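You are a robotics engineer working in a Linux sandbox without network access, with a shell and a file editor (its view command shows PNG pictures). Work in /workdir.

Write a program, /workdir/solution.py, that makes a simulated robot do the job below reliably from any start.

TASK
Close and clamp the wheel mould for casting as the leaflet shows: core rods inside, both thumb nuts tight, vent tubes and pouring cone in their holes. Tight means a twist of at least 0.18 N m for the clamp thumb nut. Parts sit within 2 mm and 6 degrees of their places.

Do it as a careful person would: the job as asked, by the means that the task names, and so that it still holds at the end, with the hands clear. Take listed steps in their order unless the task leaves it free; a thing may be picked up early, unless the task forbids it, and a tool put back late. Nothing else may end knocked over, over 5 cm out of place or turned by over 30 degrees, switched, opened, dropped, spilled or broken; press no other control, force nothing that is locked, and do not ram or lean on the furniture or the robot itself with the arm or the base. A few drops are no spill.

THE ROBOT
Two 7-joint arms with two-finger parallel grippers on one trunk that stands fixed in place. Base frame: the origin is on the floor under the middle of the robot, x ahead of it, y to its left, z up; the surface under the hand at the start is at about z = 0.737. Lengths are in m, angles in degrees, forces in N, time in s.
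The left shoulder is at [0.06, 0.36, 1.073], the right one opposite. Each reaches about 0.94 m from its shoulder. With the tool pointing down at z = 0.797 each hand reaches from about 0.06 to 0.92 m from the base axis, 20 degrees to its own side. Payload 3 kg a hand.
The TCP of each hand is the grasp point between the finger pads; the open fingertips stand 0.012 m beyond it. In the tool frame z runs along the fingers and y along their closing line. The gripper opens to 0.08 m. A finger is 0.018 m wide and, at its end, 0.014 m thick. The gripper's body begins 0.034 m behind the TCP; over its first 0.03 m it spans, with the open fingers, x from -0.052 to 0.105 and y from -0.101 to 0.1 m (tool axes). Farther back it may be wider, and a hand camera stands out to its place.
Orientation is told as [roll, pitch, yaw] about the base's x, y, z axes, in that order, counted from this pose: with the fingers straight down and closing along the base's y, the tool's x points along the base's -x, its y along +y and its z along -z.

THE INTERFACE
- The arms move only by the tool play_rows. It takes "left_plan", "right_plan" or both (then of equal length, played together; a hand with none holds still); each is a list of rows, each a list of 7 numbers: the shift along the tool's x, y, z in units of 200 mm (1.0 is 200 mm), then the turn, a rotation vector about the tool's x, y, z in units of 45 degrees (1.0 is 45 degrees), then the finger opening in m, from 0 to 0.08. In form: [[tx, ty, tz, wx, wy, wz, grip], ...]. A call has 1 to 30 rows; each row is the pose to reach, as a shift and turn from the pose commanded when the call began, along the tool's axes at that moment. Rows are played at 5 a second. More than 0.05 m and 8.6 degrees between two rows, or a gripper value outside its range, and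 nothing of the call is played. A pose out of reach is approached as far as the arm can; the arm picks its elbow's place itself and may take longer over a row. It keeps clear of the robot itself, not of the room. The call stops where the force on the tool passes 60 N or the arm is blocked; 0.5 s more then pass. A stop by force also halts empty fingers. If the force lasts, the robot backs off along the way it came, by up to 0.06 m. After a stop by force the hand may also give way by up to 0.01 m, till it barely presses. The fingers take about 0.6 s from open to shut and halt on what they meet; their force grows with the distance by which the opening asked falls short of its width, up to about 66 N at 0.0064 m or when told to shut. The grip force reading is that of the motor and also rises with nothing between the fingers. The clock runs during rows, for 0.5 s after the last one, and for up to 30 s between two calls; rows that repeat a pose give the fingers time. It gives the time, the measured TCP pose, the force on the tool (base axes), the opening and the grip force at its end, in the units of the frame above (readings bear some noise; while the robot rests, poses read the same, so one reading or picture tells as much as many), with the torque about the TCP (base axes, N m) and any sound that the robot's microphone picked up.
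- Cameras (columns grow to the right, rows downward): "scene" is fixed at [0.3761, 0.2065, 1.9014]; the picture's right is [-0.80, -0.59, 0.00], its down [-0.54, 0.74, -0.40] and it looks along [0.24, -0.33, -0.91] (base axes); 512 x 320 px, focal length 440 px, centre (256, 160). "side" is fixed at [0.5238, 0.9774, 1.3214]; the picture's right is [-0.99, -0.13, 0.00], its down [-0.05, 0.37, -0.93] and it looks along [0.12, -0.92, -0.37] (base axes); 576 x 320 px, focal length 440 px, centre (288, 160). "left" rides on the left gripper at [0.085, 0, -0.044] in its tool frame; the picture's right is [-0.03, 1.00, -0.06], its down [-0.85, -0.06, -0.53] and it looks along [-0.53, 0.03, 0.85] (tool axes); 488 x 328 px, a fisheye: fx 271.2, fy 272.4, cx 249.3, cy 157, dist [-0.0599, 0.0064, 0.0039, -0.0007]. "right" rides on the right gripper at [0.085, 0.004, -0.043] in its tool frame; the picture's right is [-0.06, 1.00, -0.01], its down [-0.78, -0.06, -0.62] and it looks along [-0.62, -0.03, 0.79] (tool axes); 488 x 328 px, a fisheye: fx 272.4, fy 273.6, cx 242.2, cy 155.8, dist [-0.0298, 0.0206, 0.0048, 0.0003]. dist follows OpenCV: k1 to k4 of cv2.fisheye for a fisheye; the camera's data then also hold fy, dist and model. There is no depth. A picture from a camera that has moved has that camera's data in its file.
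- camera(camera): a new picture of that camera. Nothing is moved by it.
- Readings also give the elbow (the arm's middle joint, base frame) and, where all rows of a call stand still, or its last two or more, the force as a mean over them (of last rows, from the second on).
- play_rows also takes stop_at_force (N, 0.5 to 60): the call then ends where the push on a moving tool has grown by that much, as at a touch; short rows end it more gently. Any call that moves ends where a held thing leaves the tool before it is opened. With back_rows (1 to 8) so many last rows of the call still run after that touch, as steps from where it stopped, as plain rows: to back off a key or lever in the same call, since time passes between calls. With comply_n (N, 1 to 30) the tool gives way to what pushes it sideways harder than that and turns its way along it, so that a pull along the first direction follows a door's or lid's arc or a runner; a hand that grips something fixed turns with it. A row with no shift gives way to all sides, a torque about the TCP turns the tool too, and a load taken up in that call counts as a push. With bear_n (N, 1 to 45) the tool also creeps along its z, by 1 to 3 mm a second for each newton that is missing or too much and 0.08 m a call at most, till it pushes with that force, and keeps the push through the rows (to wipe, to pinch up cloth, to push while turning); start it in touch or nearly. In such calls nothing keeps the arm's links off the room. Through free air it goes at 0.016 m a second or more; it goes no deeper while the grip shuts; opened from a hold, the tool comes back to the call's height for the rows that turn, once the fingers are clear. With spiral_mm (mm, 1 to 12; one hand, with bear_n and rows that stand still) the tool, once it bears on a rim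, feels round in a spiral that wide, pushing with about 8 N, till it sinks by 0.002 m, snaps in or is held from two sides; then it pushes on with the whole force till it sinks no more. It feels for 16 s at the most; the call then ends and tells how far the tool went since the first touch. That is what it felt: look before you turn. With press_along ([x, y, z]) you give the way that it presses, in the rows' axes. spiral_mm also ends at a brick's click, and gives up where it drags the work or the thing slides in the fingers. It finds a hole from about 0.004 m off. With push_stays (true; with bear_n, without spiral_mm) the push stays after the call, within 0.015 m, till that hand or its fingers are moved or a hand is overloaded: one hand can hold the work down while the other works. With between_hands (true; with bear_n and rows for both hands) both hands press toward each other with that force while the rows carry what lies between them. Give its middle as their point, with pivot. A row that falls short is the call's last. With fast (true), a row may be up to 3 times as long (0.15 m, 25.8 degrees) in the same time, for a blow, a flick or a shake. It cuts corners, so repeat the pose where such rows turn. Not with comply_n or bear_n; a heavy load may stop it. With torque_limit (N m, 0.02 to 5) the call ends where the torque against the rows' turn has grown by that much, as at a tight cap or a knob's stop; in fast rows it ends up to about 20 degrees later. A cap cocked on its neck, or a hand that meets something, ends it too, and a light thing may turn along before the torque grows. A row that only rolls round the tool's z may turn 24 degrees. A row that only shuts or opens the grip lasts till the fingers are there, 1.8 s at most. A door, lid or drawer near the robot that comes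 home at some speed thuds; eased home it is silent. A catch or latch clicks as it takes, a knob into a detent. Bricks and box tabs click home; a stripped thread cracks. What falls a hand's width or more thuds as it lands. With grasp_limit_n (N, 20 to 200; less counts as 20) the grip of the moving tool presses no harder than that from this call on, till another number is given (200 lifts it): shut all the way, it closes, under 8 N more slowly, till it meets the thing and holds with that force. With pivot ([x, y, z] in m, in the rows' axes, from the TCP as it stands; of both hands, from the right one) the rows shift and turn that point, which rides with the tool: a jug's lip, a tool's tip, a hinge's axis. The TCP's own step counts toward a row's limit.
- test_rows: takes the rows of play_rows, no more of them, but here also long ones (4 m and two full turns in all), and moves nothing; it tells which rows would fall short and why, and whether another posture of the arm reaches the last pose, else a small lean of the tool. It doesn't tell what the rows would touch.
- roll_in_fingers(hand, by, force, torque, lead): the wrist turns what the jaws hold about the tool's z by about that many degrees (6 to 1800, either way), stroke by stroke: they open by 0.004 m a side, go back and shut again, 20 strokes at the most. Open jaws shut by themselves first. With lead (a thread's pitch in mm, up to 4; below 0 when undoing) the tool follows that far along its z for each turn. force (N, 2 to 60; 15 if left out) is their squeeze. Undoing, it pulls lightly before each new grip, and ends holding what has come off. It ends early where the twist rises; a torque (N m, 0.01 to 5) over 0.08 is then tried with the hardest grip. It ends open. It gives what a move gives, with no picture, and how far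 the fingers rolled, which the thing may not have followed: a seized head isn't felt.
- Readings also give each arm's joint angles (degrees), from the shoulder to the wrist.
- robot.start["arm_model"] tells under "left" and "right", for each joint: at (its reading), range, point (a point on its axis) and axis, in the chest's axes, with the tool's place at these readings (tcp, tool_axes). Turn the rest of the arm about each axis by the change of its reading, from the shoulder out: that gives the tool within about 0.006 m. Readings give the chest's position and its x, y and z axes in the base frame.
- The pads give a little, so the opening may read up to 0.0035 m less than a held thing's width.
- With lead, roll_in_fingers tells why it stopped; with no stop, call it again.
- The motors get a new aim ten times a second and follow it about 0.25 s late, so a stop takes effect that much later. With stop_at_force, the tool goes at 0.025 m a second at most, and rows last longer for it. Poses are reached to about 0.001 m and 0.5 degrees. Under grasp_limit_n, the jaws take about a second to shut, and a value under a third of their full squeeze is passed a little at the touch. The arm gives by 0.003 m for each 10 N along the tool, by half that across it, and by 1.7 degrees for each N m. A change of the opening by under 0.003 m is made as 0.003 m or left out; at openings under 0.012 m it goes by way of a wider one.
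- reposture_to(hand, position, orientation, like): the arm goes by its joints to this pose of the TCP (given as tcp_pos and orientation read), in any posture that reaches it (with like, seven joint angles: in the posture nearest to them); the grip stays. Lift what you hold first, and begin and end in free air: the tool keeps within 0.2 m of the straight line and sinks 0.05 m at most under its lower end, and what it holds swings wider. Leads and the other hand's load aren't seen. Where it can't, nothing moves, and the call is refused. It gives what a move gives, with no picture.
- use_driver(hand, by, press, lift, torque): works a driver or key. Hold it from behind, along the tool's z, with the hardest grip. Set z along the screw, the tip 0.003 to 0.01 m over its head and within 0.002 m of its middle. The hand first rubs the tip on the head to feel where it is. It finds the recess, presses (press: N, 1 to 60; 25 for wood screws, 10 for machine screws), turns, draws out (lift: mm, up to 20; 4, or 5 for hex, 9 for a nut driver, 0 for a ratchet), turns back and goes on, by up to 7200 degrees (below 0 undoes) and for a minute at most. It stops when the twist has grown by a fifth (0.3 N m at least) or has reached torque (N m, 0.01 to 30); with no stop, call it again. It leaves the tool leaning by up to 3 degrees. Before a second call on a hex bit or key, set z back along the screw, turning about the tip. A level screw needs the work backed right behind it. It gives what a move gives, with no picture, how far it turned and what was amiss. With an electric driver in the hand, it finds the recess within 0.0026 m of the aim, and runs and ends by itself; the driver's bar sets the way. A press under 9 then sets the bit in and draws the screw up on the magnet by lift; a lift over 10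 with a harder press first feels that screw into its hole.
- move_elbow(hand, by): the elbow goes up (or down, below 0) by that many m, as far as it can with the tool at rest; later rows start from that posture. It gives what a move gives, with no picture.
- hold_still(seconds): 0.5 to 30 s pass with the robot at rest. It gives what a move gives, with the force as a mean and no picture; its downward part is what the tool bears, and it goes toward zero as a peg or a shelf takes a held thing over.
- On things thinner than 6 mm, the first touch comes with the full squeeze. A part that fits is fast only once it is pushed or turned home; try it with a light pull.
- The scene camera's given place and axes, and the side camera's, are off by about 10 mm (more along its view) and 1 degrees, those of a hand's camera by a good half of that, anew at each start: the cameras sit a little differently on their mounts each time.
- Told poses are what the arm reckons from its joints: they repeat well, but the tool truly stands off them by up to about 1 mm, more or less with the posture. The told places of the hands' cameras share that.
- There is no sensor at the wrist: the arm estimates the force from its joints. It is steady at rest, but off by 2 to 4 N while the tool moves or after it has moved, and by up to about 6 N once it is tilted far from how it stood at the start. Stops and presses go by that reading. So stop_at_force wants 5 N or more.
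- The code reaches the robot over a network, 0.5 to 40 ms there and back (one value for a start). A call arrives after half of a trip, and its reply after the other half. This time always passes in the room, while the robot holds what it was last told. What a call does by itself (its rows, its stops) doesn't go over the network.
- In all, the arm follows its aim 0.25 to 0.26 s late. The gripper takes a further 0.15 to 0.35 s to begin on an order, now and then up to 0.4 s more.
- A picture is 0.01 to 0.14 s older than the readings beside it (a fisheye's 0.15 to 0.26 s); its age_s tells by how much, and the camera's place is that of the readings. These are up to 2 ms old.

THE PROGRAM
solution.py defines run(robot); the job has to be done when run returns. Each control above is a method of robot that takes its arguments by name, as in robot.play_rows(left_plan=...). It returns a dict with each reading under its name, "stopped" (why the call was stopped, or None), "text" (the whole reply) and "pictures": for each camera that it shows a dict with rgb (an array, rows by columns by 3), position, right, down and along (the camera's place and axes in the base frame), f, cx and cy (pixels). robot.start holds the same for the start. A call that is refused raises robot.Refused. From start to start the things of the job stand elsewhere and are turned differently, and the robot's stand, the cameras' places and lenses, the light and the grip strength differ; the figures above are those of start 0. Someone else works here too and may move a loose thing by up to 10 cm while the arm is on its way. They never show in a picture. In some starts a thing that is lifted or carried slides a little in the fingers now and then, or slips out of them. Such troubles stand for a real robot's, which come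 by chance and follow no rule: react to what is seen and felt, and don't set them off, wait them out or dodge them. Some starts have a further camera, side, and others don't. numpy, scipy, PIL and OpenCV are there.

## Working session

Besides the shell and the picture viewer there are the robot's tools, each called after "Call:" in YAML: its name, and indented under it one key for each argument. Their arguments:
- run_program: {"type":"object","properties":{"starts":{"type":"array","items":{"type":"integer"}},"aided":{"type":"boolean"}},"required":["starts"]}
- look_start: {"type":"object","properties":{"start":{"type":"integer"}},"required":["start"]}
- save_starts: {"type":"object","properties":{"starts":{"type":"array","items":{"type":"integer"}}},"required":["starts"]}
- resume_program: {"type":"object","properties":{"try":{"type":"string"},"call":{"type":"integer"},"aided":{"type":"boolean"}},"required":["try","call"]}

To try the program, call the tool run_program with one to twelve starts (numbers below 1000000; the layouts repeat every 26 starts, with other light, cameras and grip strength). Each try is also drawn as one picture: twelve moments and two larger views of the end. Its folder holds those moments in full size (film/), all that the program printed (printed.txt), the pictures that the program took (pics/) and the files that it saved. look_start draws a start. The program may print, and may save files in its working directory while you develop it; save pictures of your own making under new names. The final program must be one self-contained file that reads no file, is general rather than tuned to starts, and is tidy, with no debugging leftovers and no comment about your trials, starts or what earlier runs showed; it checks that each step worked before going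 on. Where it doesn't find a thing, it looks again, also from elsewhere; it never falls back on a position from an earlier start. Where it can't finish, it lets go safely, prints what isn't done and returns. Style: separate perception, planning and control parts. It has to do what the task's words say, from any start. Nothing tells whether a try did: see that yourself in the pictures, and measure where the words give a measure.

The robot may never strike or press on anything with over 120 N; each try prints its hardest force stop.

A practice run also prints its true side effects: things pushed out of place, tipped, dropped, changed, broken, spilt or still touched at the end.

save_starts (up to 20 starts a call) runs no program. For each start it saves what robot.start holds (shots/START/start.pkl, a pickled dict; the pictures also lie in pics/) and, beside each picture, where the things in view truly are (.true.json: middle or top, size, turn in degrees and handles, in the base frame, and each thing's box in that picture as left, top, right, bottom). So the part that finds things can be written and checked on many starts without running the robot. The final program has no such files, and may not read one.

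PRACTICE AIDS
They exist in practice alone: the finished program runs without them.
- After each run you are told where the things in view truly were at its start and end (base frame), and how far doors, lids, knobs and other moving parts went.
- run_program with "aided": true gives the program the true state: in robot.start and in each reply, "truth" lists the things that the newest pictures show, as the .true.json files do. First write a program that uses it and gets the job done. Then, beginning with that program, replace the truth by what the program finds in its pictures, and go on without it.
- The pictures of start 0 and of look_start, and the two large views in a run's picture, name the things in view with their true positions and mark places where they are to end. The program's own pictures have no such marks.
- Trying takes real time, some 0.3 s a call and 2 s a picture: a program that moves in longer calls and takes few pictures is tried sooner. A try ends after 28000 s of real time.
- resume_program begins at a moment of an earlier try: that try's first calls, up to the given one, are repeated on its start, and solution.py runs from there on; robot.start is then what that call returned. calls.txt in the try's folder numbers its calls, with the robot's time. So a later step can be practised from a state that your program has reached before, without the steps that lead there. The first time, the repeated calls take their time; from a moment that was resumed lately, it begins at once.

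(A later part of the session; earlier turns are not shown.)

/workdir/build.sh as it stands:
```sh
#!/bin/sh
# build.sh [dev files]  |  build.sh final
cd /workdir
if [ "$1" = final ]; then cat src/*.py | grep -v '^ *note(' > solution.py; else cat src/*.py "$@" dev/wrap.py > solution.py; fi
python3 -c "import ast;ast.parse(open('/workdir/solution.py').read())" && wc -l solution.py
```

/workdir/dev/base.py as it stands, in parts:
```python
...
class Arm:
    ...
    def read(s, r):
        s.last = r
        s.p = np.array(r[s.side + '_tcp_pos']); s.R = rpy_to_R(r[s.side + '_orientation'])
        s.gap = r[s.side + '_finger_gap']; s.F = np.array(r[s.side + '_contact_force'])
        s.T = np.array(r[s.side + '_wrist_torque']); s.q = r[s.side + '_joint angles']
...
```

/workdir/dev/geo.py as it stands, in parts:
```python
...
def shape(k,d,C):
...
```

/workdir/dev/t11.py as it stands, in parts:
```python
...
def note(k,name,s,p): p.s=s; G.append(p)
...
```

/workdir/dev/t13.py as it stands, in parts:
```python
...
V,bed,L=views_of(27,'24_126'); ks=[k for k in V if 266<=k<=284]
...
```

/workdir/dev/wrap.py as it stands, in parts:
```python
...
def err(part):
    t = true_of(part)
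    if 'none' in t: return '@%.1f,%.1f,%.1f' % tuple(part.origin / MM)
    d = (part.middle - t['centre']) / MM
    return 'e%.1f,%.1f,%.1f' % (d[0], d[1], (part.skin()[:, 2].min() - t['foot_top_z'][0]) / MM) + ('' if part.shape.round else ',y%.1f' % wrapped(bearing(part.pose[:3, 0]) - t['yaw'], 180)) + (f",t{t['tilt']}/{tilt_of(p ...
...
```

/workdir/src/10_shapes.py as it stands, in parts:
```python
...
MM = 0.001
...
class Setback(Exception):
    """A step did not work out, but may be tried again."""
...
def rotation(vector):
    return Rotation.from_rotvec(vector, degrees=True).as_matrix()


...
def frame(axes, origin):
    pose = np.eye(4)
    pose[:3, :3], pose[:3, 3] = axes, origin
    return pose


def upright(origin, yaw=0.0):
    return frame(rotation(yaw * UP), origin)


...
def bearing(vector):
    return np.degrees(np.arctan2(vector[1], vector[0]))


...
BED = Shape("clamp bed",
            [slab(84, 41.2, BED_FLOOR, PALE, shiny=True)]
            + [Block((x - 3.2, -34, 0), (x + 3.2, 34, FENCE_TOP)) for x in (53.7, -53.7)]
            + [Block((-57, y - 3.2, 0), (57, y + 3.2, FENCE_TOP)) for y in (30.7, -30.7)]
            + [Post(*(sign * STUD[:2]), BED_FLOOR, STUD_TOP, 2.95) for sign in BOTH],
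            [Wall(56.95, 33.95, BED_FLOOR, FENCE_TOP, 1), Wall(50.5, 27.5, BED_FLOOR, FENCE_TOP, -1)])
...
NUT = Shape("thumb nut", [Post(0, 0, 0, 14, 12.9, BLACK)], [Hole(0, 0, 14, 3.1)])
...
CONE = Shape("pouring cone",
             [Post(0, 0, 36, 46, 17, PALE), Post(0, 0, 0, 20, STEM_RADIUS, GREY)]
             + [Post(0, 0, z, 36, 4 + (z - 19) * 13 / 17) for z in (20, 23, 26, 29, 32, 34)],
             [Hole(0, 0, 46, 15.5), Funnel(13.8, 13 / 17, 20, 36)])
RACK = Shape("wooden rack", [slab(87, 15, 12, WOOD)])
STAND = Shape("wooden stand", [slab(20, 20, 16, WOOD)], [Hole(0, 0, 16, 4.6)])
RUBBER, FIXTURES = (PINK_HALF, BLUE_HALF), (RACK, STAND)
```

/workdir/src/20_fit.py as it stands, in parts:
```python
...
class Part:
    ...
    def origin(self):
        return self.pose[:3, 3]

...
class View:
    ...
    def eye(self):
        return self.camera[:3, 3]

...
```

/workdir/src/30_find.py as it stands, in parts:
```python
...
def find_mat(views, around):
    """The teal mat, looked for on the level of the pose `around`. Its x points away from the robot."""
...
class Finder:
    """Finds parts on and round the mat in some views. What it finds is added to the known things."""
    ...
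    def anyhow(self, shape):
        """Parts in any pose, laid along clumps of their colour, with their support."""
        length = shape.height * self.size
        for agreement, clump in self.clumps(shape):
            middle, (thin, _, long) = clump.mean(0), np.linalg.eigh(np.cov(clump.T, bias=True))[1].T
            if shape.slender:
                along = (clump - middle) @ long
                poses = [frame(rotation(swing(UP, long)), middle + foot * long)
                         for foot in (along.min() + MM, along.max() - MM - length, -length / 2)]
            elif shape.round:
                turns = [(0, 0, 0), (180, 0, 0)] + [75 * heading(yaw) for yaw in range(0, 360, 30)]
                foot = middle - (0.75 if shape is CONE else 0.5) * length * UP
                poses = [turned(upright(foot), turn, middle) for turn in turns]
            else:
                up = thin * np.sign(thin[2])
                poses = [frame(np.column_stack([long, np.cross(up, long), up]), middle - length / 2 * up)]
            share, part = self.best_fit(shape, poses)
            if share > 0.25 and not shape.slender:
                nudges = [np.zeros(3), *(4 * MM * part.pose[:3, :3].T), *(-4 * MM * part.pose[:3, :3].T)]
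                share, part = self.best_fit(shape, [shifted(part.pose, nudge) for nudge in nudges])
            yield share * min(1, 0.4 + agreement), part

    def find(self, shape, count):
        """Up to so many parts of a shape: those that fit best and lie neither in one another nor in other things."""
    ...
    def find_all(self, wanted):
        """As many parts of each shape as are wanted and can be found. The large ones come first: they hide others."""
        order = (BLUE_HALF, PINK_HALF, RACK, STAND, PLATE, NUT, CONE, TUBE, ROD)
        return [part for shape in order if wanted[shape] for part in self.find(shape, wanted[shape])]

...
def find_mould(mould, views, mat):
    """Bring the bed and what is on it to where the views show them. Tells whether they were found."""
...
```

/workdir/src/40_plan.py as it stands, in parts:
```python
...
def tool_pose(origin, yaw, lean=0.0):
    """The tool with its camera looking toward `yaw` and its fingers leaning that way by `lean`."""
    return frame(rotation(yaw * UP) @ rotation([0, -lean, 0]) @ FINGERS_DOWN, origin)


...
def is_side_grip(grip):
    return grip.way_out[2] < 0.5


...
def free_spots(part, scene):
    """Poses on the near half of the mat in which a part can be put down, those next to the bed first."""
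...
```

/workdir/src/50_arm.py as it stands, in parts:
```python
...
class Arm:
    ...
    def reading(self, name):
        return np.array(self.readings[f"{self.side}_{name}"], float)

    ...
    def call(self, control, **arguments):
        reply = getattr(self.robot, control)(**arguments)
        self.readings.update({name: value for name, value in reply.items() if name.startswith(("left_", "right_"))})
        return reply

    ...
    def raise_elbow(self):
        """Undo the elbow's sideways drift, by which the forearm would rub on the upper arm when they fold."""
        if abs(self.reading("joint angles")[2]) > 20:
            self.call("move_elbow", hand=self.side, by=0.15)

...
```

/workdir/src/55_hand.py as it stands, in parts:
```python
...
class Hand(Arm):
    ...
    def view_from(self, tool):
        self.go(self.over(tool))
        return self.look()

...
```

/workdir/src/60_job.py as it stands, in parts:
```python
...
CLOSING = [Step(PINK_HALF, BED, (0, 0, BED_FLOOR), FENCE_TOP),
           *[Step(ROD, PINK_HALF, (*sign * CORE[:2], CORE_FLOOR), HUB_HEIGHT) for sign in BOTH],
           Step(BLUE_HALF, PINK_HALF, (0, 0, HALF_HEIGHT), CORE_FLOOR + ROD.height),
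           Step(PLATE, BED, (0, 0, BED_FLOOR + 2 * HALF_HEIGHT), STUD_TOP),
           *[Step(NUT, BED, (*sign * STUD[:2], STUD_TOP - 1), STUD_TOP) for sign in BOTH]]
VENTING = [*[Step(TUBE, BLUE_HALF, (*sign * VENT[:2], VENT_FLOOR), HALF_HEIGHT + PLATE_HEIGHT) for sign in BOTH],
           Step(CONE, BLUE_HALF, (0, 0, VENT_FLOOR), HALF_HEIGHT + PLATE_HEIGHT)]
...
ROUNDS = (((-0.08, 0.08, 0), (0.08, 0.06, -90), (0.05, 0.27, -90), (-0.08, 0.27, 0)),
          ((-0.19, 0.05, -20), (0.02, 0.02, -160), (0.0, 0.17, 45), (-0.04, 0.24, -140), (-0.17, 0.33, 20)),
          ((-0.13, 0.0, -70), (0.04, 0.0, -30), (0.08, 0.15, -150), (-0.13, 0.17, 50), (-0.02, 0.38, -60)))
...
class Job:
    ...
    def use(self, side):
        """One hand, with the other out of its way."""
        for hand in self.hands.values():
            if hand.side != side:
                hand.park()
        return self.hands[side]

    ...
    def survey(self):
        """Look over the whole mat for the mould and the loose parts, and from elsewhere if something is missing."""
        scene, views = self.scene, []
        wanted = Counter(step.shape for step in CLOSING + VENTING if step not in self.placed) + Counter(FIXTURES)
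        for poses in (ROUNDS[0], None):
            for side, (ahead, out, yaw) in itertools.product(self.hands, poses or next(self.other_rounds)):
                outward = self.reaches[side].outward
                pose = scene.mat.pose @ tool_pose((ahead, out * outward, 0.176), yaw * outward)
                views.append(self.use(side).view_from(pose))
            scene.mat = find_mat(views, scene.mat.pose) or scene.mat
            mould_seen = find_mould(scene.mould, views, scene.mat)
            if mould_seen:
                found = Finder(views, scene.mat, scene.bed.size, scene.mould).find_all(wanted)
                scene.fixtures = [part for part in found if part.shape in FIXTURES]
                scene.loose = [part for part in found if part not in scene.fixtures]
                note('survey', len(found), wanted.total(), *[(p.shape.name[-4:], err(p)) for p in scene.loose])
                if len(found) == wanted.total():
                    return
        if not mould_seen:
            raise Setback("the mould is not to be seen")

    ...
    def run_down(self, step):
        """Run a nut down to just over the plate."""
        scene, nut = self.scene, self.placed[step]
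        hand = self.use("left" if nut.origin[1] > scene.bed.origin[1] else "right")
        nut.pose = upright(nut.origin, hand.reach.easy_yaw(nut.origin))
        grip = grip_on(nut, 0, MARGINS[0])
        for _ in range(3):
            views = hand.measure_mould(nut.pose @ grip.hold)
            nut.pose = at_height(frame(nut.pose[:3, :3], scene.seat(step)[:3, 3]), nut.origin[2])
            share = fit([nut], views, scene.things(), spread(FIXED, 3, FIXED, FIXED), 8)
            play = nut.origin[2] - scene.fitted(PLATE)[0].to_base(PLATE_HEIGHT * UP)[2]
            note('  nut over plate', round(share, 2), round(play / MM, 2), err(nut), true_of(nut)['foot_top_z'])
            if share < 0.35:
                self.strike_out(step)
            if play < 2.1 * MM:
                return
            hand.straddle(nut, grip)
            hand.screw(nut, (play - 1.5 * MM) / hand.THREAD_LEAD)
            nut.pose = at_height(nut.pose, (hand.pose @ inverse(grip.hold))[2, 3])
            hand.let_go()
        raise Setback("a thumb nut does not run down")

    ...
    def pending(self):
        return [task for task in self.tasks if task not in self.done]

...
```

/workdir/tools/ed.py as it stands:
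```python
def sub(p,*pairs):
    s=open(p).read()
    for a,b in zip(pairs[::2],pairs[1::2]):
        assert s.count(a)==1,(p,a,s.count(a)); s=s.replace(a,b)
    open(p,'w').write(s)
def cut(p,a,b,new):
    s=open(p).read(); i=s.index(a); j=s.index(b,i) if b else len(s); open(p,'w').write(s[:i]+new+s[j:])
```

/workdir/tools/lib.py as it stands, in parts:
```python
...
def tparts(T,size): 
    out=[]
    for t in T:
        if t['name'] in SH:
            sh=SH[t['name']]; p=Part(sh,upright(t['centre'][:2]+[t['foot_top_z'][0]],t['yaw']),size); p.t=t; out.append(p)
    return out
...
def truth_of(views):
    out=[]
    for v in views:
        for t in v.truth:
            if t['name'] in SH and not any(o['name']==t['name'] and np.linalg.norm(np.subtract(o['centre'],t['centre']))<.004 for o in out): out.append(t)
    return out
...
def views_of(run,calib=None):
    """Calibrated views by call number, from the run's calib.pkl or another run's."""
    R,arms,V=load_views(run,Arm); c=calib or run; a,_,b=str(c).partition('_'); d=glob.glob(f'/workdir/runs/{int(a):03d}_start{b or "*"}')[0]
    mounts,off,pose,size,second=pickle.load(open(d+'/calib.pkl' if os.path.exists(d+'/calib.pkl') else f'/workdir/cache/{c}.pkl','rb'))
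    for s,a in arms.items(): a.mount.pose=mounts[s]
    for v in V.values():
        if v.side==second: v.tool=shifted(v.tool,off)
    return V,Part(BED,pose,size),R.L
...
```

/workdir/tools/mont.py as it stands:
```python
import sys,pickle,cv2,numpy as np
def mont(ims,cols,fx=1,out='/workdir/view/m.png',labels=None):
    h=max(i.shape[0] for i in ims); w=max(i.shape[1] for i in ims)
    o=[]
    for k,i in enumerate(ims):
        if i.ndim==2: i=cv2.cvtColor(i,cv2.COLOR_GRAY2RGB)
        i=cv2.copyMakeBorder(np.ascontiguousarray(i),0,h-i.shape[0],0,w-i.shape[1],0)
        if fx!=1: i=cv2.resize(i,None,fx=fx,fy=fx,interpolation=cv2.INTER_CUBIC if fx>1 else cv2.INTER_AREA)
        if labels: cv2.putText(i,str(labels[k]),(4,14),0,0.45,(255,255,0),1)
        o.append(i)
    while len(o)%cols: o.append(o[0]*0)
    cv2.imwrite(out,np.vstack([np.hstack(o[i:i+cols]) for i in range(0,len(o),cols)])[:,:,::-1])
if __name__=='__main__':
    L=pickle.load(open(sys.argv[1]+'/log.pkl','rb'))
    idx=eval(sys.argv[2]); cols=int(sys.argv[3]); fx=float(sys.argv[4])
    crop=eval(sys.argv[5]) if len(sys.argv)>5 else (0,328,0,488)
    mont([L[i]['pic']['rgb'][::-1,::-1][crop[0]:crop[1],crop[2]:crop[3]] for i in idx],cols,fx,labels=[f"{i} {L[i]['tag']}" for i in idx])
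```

```bash
cd /workdir && cat > /tmp/e.py <<'E'
exec(open('tools/ed.py').read())
sub('src/50_arm.py','''        if abs(self.reading("joint angles")[2]) > 20:
            self.call("move_elbow", hand=self.side, by=0.15)''','''        for _ in range(3):
            if abs(self.reading("joint angles")[2]) > 25:
                self.call("move_elbow", hand=self.side, by=0.15)''')
E
python3 /tmp/e.py; grep 'guess thumb\|survey' runs/028_start230/notes.txt | head -50 | cut -c1-220; sed -n '60,90p' tools/lib.py; cat dev/t14.py
```

```text
[53 t=113]   guess thumb nut 0.917 e0.2,0.6,0.7
[53 t=113]   guess thumb nut 0.322 e42.5,-176.1,-0.6
[53 t=113]   guess thumb nut 0.332 e50.6,-139.0,0.1
[53 t=113]   guess thumb nut 0.925 e0.1,0.5,0.8
[53 t=113]   guess thumb nut 0.242 e-102.0,147.3,6.7
[53 t=113]   guess thumb nut 0.375 e105.8,59.0,11.7
[53 t=113]   guess thumb nut 0.456 e46.7,-201.0,23.3
[53 t=113] survey 12 12 half e-0.1,0.7,0.0,y0.1 half e0.2,1.1,-0.1,y0.4 late e0.1,1.4,-0.0,y0.3  nut e0.1,0.5,0.8  nut e46.7,-201.0,23.3 cone e-0.3,0.8,0.9 tube e-0.5,0.5,-0.6 tube e-0.4,0.3,-0.7  rod e-0.1,0.5,-0.7  rod
[317 t=588]   guess thumb nut 0.226 e90.1,70.0,-52.0
[317 t=588]   guess thumb nut 0.32 e153.3,227.3,8.3
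[317 t=588]   guess thumb nut 0.366 e200.7,-171.7,-50.9
[317 t=588]   guess thumb nut 0.405 e254.0,23.2,-39.5
[317 t=588]   guess thumb nut 0.0 e-25.2,-68.5,-42.5
[317 t=588]   guess thumb nut 0.498 e222.7,-123.1,-30.6
[317 t=588]   guess thumb nut 0.462 e163.0,200.7,35.0
[317 t=588] survey 6 6  nut e222.7,-123.1,-30.6 cone e-0.2,0.9,1.0 tube e-0.4,0.6,-0.6 tube e-0.3,0.3,-0.7
[335 t=656]   guess thumb nut 0.311 e153.5,225.0,7.5
[335 t=656]   guess thumb nut 0.254 e89.9,70.4,-52.3
[335 t=656]   guess thumb nut 0.362 e201.3,-167.4,-50.6
[335 t=656]   guess thumb nut 0.393 e254.1,23.6,-39.7
[335 t=656]   guess thumb nut 0.543 e-35.5,-69.0,-43.3
[335 t=656]   guess thumb nut 0.498 e222.4,-123.4,-29.8
[335 t=656]   guess thumb nut 0.456 e158.5,201.4,30.8
[335 t=656] survey 6 6  nut e-35.5,-69.0,-43.3 cone e-0.3,0.8,0.9 tube e-0.4,0.4,-0.6 tube e-0.2,0.3,-0.7
[353 t=725]   guess thumb nut 0.266 e89.9,70.9,-51.9
[353 t=725]   guess thumb nut 0.315 e152.6,221.9,7.9
[353 t=725]   guess thumb nut 0.305 e201.5,-170.7,-51.4
[353 t=725]   guess thumb nut 0.389 e255.4,25.0,-40.1
[353 t=725]   guess thumb nut 0.457 e-35.0,-62.2,-42.7
[353 t=725]   guess thumb nut 0.48 e225.2,-123.3,-23.5
[353 t=725]   guess thumb nut 0.467 e155.8,203.9,30.5
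[353 t=725] survey 6 6  nut e225.2,-123.3,-23.5 cone e-0.3,0.7,1.1 tube e-0.4,0.3,-0.7 tube e-0.4,0.5,-0.6
[372 t=796]   guess thumb nut 0.229 e90.1,70.2,-52.1
[372 t=796]   guess thumb nut 0.308 e153.7,225.5,7.3
[372 t=796]   guess thumb nut 0.304 e201.8,-168.2,-50.9
[372 t=796]   guess thumb nut 0.425 e255.0,23.3,-41.5
[372 t=796]   guess thumb nut 0.0 e-25.0,-67.9,-42.7
[372 t=796]   guess thumb nut 0.494 e222.8,-123.7,-30.7
[372 t=796]   guess thumb nut 0.918 e-0.0,0.7,0.2
[372 t=796] survey 6 6  nut e-0.0,0.7,0.2 cone e-0.2,0.2,0.6 tube e-0.3,0.5,-0.6 tube e-0.3,0.1,-0.7
[881 t=1502] survey 5 5 cone e-0.1,0.8,-0.1 tube e-0.4,0.8,-0.6 tube e-0.4,0.2,-0.7
[1061 t=1748] survey 5 5 cone e-0.4,1.4,0.2 tube e-0.6,0.6,-0.7 tube e0.4,0.9,-0.6
[1288 t=2066] survey 5 5 cone e0.2,0.8,-0.1 tube e-0.3,0.8,-0.6 tube e-0.4,0.4,-0.7
[1468 t=2316] survey 5 5 cone e-0.2,1.5,0.3 tube e-0.4,1.1,-0.6 tube e-0.5,0.7,-0.7
[1720 t=2670] survey 5 5 cone e0.1,0.8,-0.1 tube e-0.3,1.0,-0.6 tube e-0.4,0.4,-0.7
[1982 t=3030] survey 5 5 cone e0.3,0.9,-0.2 tube e-0.3,1.0,-0.6 tube e-0.3,0.4,-0.7
RUNS24=['24_%d'%s for s in (104,105,110,111,114,117,120,122,126,129)]
def views_of(run,calib=None):
    """Calibrated views by call number, from the run's calib.pkl or another run's."""
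    R,arms,V=load_views(run,Arm); c=calib or run; a,_,b=str(c).partition('_'); d=glob.glob(f'/workdir/runs/{int(a):03d}_start{b or "*"}')[0]
    mounts,off,pose,size,second=pickle.load(open(d+'/calib.pkl' if os.path.exists(d+'/calib.pkl') else f'/workdir/cache/{c}.pkl','rb'))
    for s,a in arms.items(): a.mount.pose=mounts[s]
    for v in V.values():
        if v.side==second: v.tool=shifted(v.tool,off)
    return V,Part(BED,pose,size),R.L
def err(p): return p
exec(open('tools/lib.py').read())
ims=[]
for r in eval(sys.argv[1]):
    S,bed=surveys(r); views=S[1]
    T=truth_of(views); t=[t for t in T if SH[t['name']] is CONE][0]
    mat=find_mat(views,upright(bed.origin,bearing(bed.pose[:3,1]*np.sign(bed.pose[0,1]))))
    known=[bed,Part(PINK_HALF,bed.pose@upright(10.5*UP*bed.size),bed.size)]; find_mould(known,views,mat)
    F=Finder(views,mat,bed.size,known); F.find_all(Counter([RACK,STAND,PLATE,BLUE_HALF]))
    print(r,t['tilt'],[(round(float(a),2),len(c),((c.mean(0)-t['centre'])/MM).round().tolist()) for a,c in F.clumps(CONE)])
    t0=time.time(); q=sorted(F.anyhow(CONE),key=lambda p:-p[0]); print('  ',round(time.time()-t0),[f"{s:.2f}/e{np.linalg.norm(p.middle-t['centre'])/MM:.0f}/t{tilt_of(p.pose):.0f}" for s,p in q[:9]])
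    c=Part(CONE,upright(np.array(t['centre'])-.02*UP),bed.size)
    vs=sorted([v for v in views if v.shows(np.array([t['centre']]))[0]],key=lambda v:np.linalg.norm(v.eye-t['centre']))
    for v in (vs*6)[:6]:
        im=draw(v,[p for s,p in q[:1]],F.known,3,None,False); x,y=(v.project(np.array(t['centre']))*3).astype(int); im=np.pad(im,((100,100),(100,100),(0,0)))[y:y+200,x:x+200]; ims.append(im[::-1,::-1])
mont(ims,6,1)
```

```bash
cd /workdir && cat > /tmp/a.py <<'E'
import glob,re,collections,numpy as np
G=collections.defaultdict(list); B=collections.defaultdict(list)
for f in glob.glob('runs/02[5-8]*/notes.txt'):
    for l in open(f):
        m=re.search(r'guess (.*) ([0-9.]+) e([-0-9.]+),([-0-9.]+),([-0-9.]+)',l)
        if m:
            e=np.hypot(float(m[3]),float(m[4])); (G if e<4 else B)[m[1]].append(float(m[2]))
for k in G: print(k,len(G[k]),np.round(sorted(G[k])[:12],2),'bad',np.round(sorted(B[k])[-8:],2))
E
python3 /tmp/a.py; grep -h 'guess wooden' runs/028*/notes.txt | awk '{print $5,$6}' | sort | uniq | awk '$2>0.4' | sort -k2 -n | head -12
```

```text
blue mould half 7 [0.8  0.91 0.91 0.93 0.93 0.94 0.97] bad [0.1]
pink mould half 6 [0.86 0.88 0.91 0.94 0.94 0.97] bad []
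pressure plate 13 [0.96 0.96 0.96 0.96 0.96 0.97 0.97 0.98 0.99 0.99 0.99 1.  ] bad [0.48 0.5  0.5  0.5  0.5  0.52 0.92 0.96]
thumb nut 38 [0.82 0.85 0.86 0.86 0.86 0.87 0.89 0.89 0.9  0.9  0.92 0.92] bad [0.47 0.48 0.49 0.49 0.5  0.5  0.5  0.54]
pouring cone 41 [0.48 0.48 0.48 0.5  0.51 0.51 0.52 0.52 0.54 0.56 0.56 0.72] bad [0.28 0.29 0.29 0.29 0.29 0.3  0.32 0.32]
vent tube 82 [0.71 0.72 0.75 0.76 0.77 0.78 0.81 0.81 0.81 0.81 0.81 0.81] bad [0.4  0.4  0.53 0.54]
core rod 14 [0.55 0.61 0.66 0.67 0.7  0.72 0.77 0.78 0.78 0.79 0.88 0.91] bad [0.2  0.23 0.27 0.28 0.3  0.32]
rack 0.847
stand 0.88
stand 0.881
rack 0.893
stand 0.896
stand 0.9
rack 0.905
rack 0.906
rack 0.908
rack 0.91
stand 0.91
rack 0.911
```

```bash
cd /workdir && cat > /tmp/e.py <<'E'
exec(open('tools/ed.py').read())
cut('src/30_find.py','''        if shape.round:
            ways, solid''','''            note('  guess\'''','''        ways = ([self.standing] if shape in FIXTURES else [self.anyhow] if shape.slender else
                [self.standing, self.anyhow] if shape is CONE else [self.standing, self.anyhow, self.raised])
        least, sure = (0.45, 0.68) if shape.slender or shape is CONE else (0.57, 0.78)
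        seen, found, solid = [], [], [] if shape.round else self.known
        for pair in (pair for way in ways for pair in way(shape)):
''')
sub('src/35_scene.py','''    def around(self''','''    def update(self, views, wanted):
        """Find the mat, the mould, the fixtures and the wanted loose parts anew. Tells the shapes that are missing."""
        self.mat = find_mat(views, self.mat.pose) or self.mat
        if not find_mould(self.mould, views, self.mat):
            return [BED]
        wanted = Counter([*wanted, *FIXTURES])
        found = Finder(views, self.mat, self.bed.size, self.mould).find_all(wanted)
        self.fixtures = [part for part in found if part.shape in FIXTURES]
        self.loose = [part for part in found if part.shape not in FIXTURES]
        note('survey', len(found), wanted.total(), *[(p.shape.name[-4:], err(p)) for p in self.loose])
        return list(wanted - Counter(part.shape for part in found))

    def around(self''')
cut('src/60_job.py','    def survey(self)','    def fetch','''    def look_round(self, poses):
        """Views of the mat, each hand taking those of its own half."""
        views = []
        for side, (ahead, out, yaw) in itertools.product(self.hands, poses):
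            outward = self.reaches[side].outward
            pose = self.scene.mat.pose @ tool_pose((ahead, out * outward, 0.176), yaw * outward)
            views.append(self.use(side).view_from(pose))
        return views

    def survey(self):
        """Look over the whole mat, and from elsewhere too if something is missing or a task keeps failing."""
        wanted = [step.shape for step in CLOSING + VENTING if step not in self.placed]
        views = self.look_round(ROUNDS[0])
        if any(self.setbacks[task] > 1 for task in self.pending()) or self.scene.update(views, wanted):
            if BED in self.scene.update(views + self.look_round(next(self.other_rounds)), wanted):
                raise Setback("the mould is not to be seen")

''')
sub('src/60_job.py','''        self.placed, self.done = {}, set()
''','''        self.placed, self.done, self.setbacks = {}, set(), Counter()
''','''        setbacks = Counter()
        while self.pending() and max(setbacks.values()''','''        while self.pending() and max(self.setbacks.values()''','                setbacks[task] += 1','                self.setbacks[task] += 1','TAKER_YAW = 90\n','')
sub('src/55_hand.py','TAKER_YAW *','90 *','"""Take from above what the other hand holds from the side."""','"""Take from above what the other hand holds from the side, with the fingers crosswise to its own."""')
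cut('src/40_plan.py','    lie = frame(','    for spot in free_spots(load','''    lie = np.eye(4)
    if is_side_grip(grip):
        lie = frame(rotation([0, 90, 0]), (-grip.hold[2, 3], 0, 0))
''')
E
python3 /tmp/e.py; cat dev/t11.py | head -30; cat dev/t13.py | head -20
```

```text
exec(open('tools/lib.py').read())
ORDER=[(BLUE_HALF,1),(PINK_HALF,1),(RACK,1),(STAND,1),(PLATE,1),(NUT,2),(CONE,1),(TUBE,2),(ROD,2)]
G=[]
def note(k,name,s,p): p.s=s; G.append(p)
for run in eval(sys.argv[1]):
  S,bed=surveys(run)
  for k in eval(sys.argv[2]):
    views=S[k]; T=truth_of(views); t0=time.time()
    fwd=bed.pose[:3,1]*np.sign(bed.pose[0,1]); mat=find_mat(views,upright(bed.origin,bearing(fwd)))
    known=[bed]+([Part(PINK_HALF,bed.pose@upright(BED_FLOOR*UP*bed.size),bed.size)] if k else [])
    F=Finder(views,mat,bed.size,known); out=[]
    for sh,n in ORDER:
        if k and sh is PINK_HALF: continue
        G.clear(); ps=F.find(sh,n); c=[t for t in T if SH[t['name']] is sh]; o=sh.name.replace(' mould half','').split()[-1][:4]
        for p in ps:
            t=min(c,key=lambda t:np.linalg.norm(t['centre']-p.middle),default=dict(centre=p.middle,tilt=0)); e=np.linalg.norm(t['centre']-p.middle)/MM
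            tt=t['tilt'] if sh is CONE else min(t['tilt'],180-t['tilt']); tl=tilt_of(p.pose)
            o+=f" {p.s*100:.0f}"+(f"[e{e:.0f}]" if e>(3.4 if tt==0 else 6) else '')+(f"[t{tl:.0f}/{tt}]" if abs(tl-tt)>4 else "L" if tt else '')
        if len(ps)<n: o+=' MISS'+str([t['tilt'] for t in c])
        f=[g.s for g in G if not any(g.encloses(p) for p in ps)]
        out.append(o+(f"({max(f)*100:.0f})" if f and max(f)>.4 else ''))
    print(run[3:],k,f'{time.time()-t0:.0f}s {mat.half_depth/bed.size:.0f}x{mat.half_length/bed.size:.0f}',' | '.join(out),flush=True)
exec(open('tools/lib.py').read())
cases=[]
V,bed,L=views_of(27,'24_126'); ks=[k for k in V if 266<=k<=284]
cases.append(('27',[V[k] for k in ks],bed,2))
for r in ('24_110','24_120','24_114'):
    S,b=surveys(r); cases.append((r,S[1],b,1))
for name,views,bed,n in cases:
    T=truth_of(views); t=[t for t in T if SH[t['name']] is PLATE][0]
    mat=find_mat(views,upright(bed.origin,bearing(bed.pose[:3,1]*np.sign(bed.pose[0,1]))))
    known=[bed]+[Part(s,bed.pose@upright(z*UP*bed.size),bed.size) for s,z in ((PINK_HALF,10.5),(BLUE_HALF,28.5))[:n]]
    print(name,len(views),t['tilt'],t['foot_top_z'],find_mould(known,views,mat))
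    F=Finder(views,mat,bed.size,known); F.find_all(Counter([RACK,STAND]))
    for g in (F.standing,F.anyhow,F.raised):
        t0=time.time(); r=sorted(g(PLATE),key=lambda p:-p[0]); print('  ',g.__name__,round(time.time()-t0),[f"{s:.2f}/e{np.linalg.norm(p.middle-t['centre'])/MM:.0f}/t{tilt_of(p.pose):.0f}" for s,p in r[:9]])
```

```bash
cd /workdir && nproc && cat > dev/t15.py <<'E'
exec(open('tools/lib.py').read())
G=[]
def note(k,*a):
    if 'guess' in k: G.append((round(a[1],2),(a[2].origin/MM).round().tolist()))
V,bed,L=views_of('28_230')
for a,b in ((36,53),(300,317),(318,335),(336,353)):
    views=[V[k] for k in V if a<k<=b][-8:]
    mat=find_mat(views,upright(bed.origin,bearing(bed.pose[:3,1]*np.sign(bed.pose[0,1]))))
    F=Finder(views,mat,bed.size,[bed]+[p for p in tparts(truth_of(views),bed.size) if not p.shape.round or p.shape is NUT and p.origin[1]>-.3]); F.find_all(Counter([RACK,STAND])); G.clear(); t=time.time()
    print(len(views),[p.origin for p in F.find(NUT,1)],round(time.time()-t),len(G),sorted(G)[-3:])
E
python3 dev/t15.py & python3 dev/t11.py 'RUNS24[:5]' '[1]' & python3 dev/t11.py 'RUNS24[5:]' '[1]'; wait
```

```text
2
8 [array([ 0.69, -0.46,  0.73])] 19 8 [(0.43, [447.0, -60.0, 828.0]), (0.46, [855.0, -252.0, 773.0]), (0.89, [693.0, -457.0, 732.0])]
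8 [array([ 0.69, -0.46,  0.73])] 13 8 [(0.46, [855.0, -257.0, 769.0]), (0.5, [872.0, -146.0, 771.0]), (0.9, [693.0, -457.0, 732.0])]
8 [array([ 0.69, -0.46,  0.73])] 10 8 [(0.47, [854.0, -251.0, 773.0]), (0.5, [872.0, -147.0, 772.0]), (0.9, [693.0, -457.0, 732.0])]
8 [array([ 0.69, -0.46,  0.73])] 10 7 [(0.39, [917.0, 3.0, 762.0]), (0.48, [880.0, -143.0, 772.0]), (0.89, [693.0, -457.0, 732.0])]Traceback (most recent call last):
  File "/workdir/dev/t11.py", line 18, in <module>
    o+=f" {p.s*100:.0f}"+(f"[e{e:.0f}]" if e>(3.4 if tt==0 else 6) else '')+(f"[t{tl:.0f}/{tt}]" if abs(tl-tt)>4 else "L" if tt else '')
           ^^^
AttributeError: 'Part' object has no attribute 's'
Traceback (most recent call last):
  File "/workdir/dev/t11.py", line 18, in <module>
    o+=f" {p.s*100:.0f}"+(f"[e{e:.0f}]" if e>(3.4 if tt==0 else 6) else '')+(f"[t{tl:.0f}/{tt}]" if abs(tl-tt)>4 else "L" if tt else '')
           ^^^
AttributeError: 'Part' object has no attribute 's'
```

```bash
cd /workdir && sed -i 's/{p.s\*100:.0f}/{getattr(p,"s",0)*100:.0f}/; s/o+=f" {getattr(p,"s",0)/o+=f" {getattr(p,'"'s'"',0)/' dev/t11.py && (python3 dev/t11.py 'RUNS24[:5]' '[1]' & python3 dev/t11.py 'RUNS24[5:]' '[1]'; wait); ./build.sh
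```

```text
117 1 23s 156x348 blue 95L(95) | rack 97(97) | stan 93(93) | plat 96(96) | nut 90 82 | cone 71L | tube 89L 77L | rod 0 63L
104 1 24s 151x345 blue 87L(87) | rack 97(97) | stan 92(92) | plat 98(98) | nut 94 89 | cone 63L | tube 93L 83L | rod 82L 0
120 1 29s 153x348 blue 87(87) | rack 94(94) | stan 83(83) | plat 96L(96) | nut 83L 78(52) | cone 75L | tube 85L 67L | rod 0 66[t85/90]
105 1 28s 156x347 blue 68(68) | rack 96(96) | stan 89(89) | plat 99(99) | nut 82 80 | cone 75L | tube 63L 46[e23]L | rod 74L 72L
122 1 15s 152x345 blue 88L(88) | rack 98(98) | stan 96(96) | plat 99(99) | nut 89 87 | cone 79L | tube 84L 79L | rod 0 56L
110 1 44s 153x346 blue 96(96) | rack 84(84) | stan 95(95) | plat 70L(74) | nut 97 MISS[0, 180](46) | cone 76L | tube 87L 82L | rod 0 75L
126 1 39s 153x345 blue 77(77) | rack 96(96) | stan 92(92) | plat 99(99) | nut 95 93 | cone 76L | tube 72L 66L | rod 66L 61L
111 1 22s 152x346 blue 93(93) | rack 95(95) | stan 92(92) | plat 96(96) | nut 97 93 | cone 62L | tube 82L 81L | rod 0 MISS[0, 90](45)
129 1 27s 155x349 blue 79(79) | rack 72(72) | stan 80(80) | plat 88(88) | nut 77 74L(56) | cone 70L | tube 69L 64L | rod 0 53[e80][t88/0](49)
114 1 15s 151x347 blue 95(95) | rack 94(94) | stan 87(87) | plat 83(83) | nut 85 81 | cone 73L | tube 80L 79L | rod 0[e10] 88
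1867 solution.py
```

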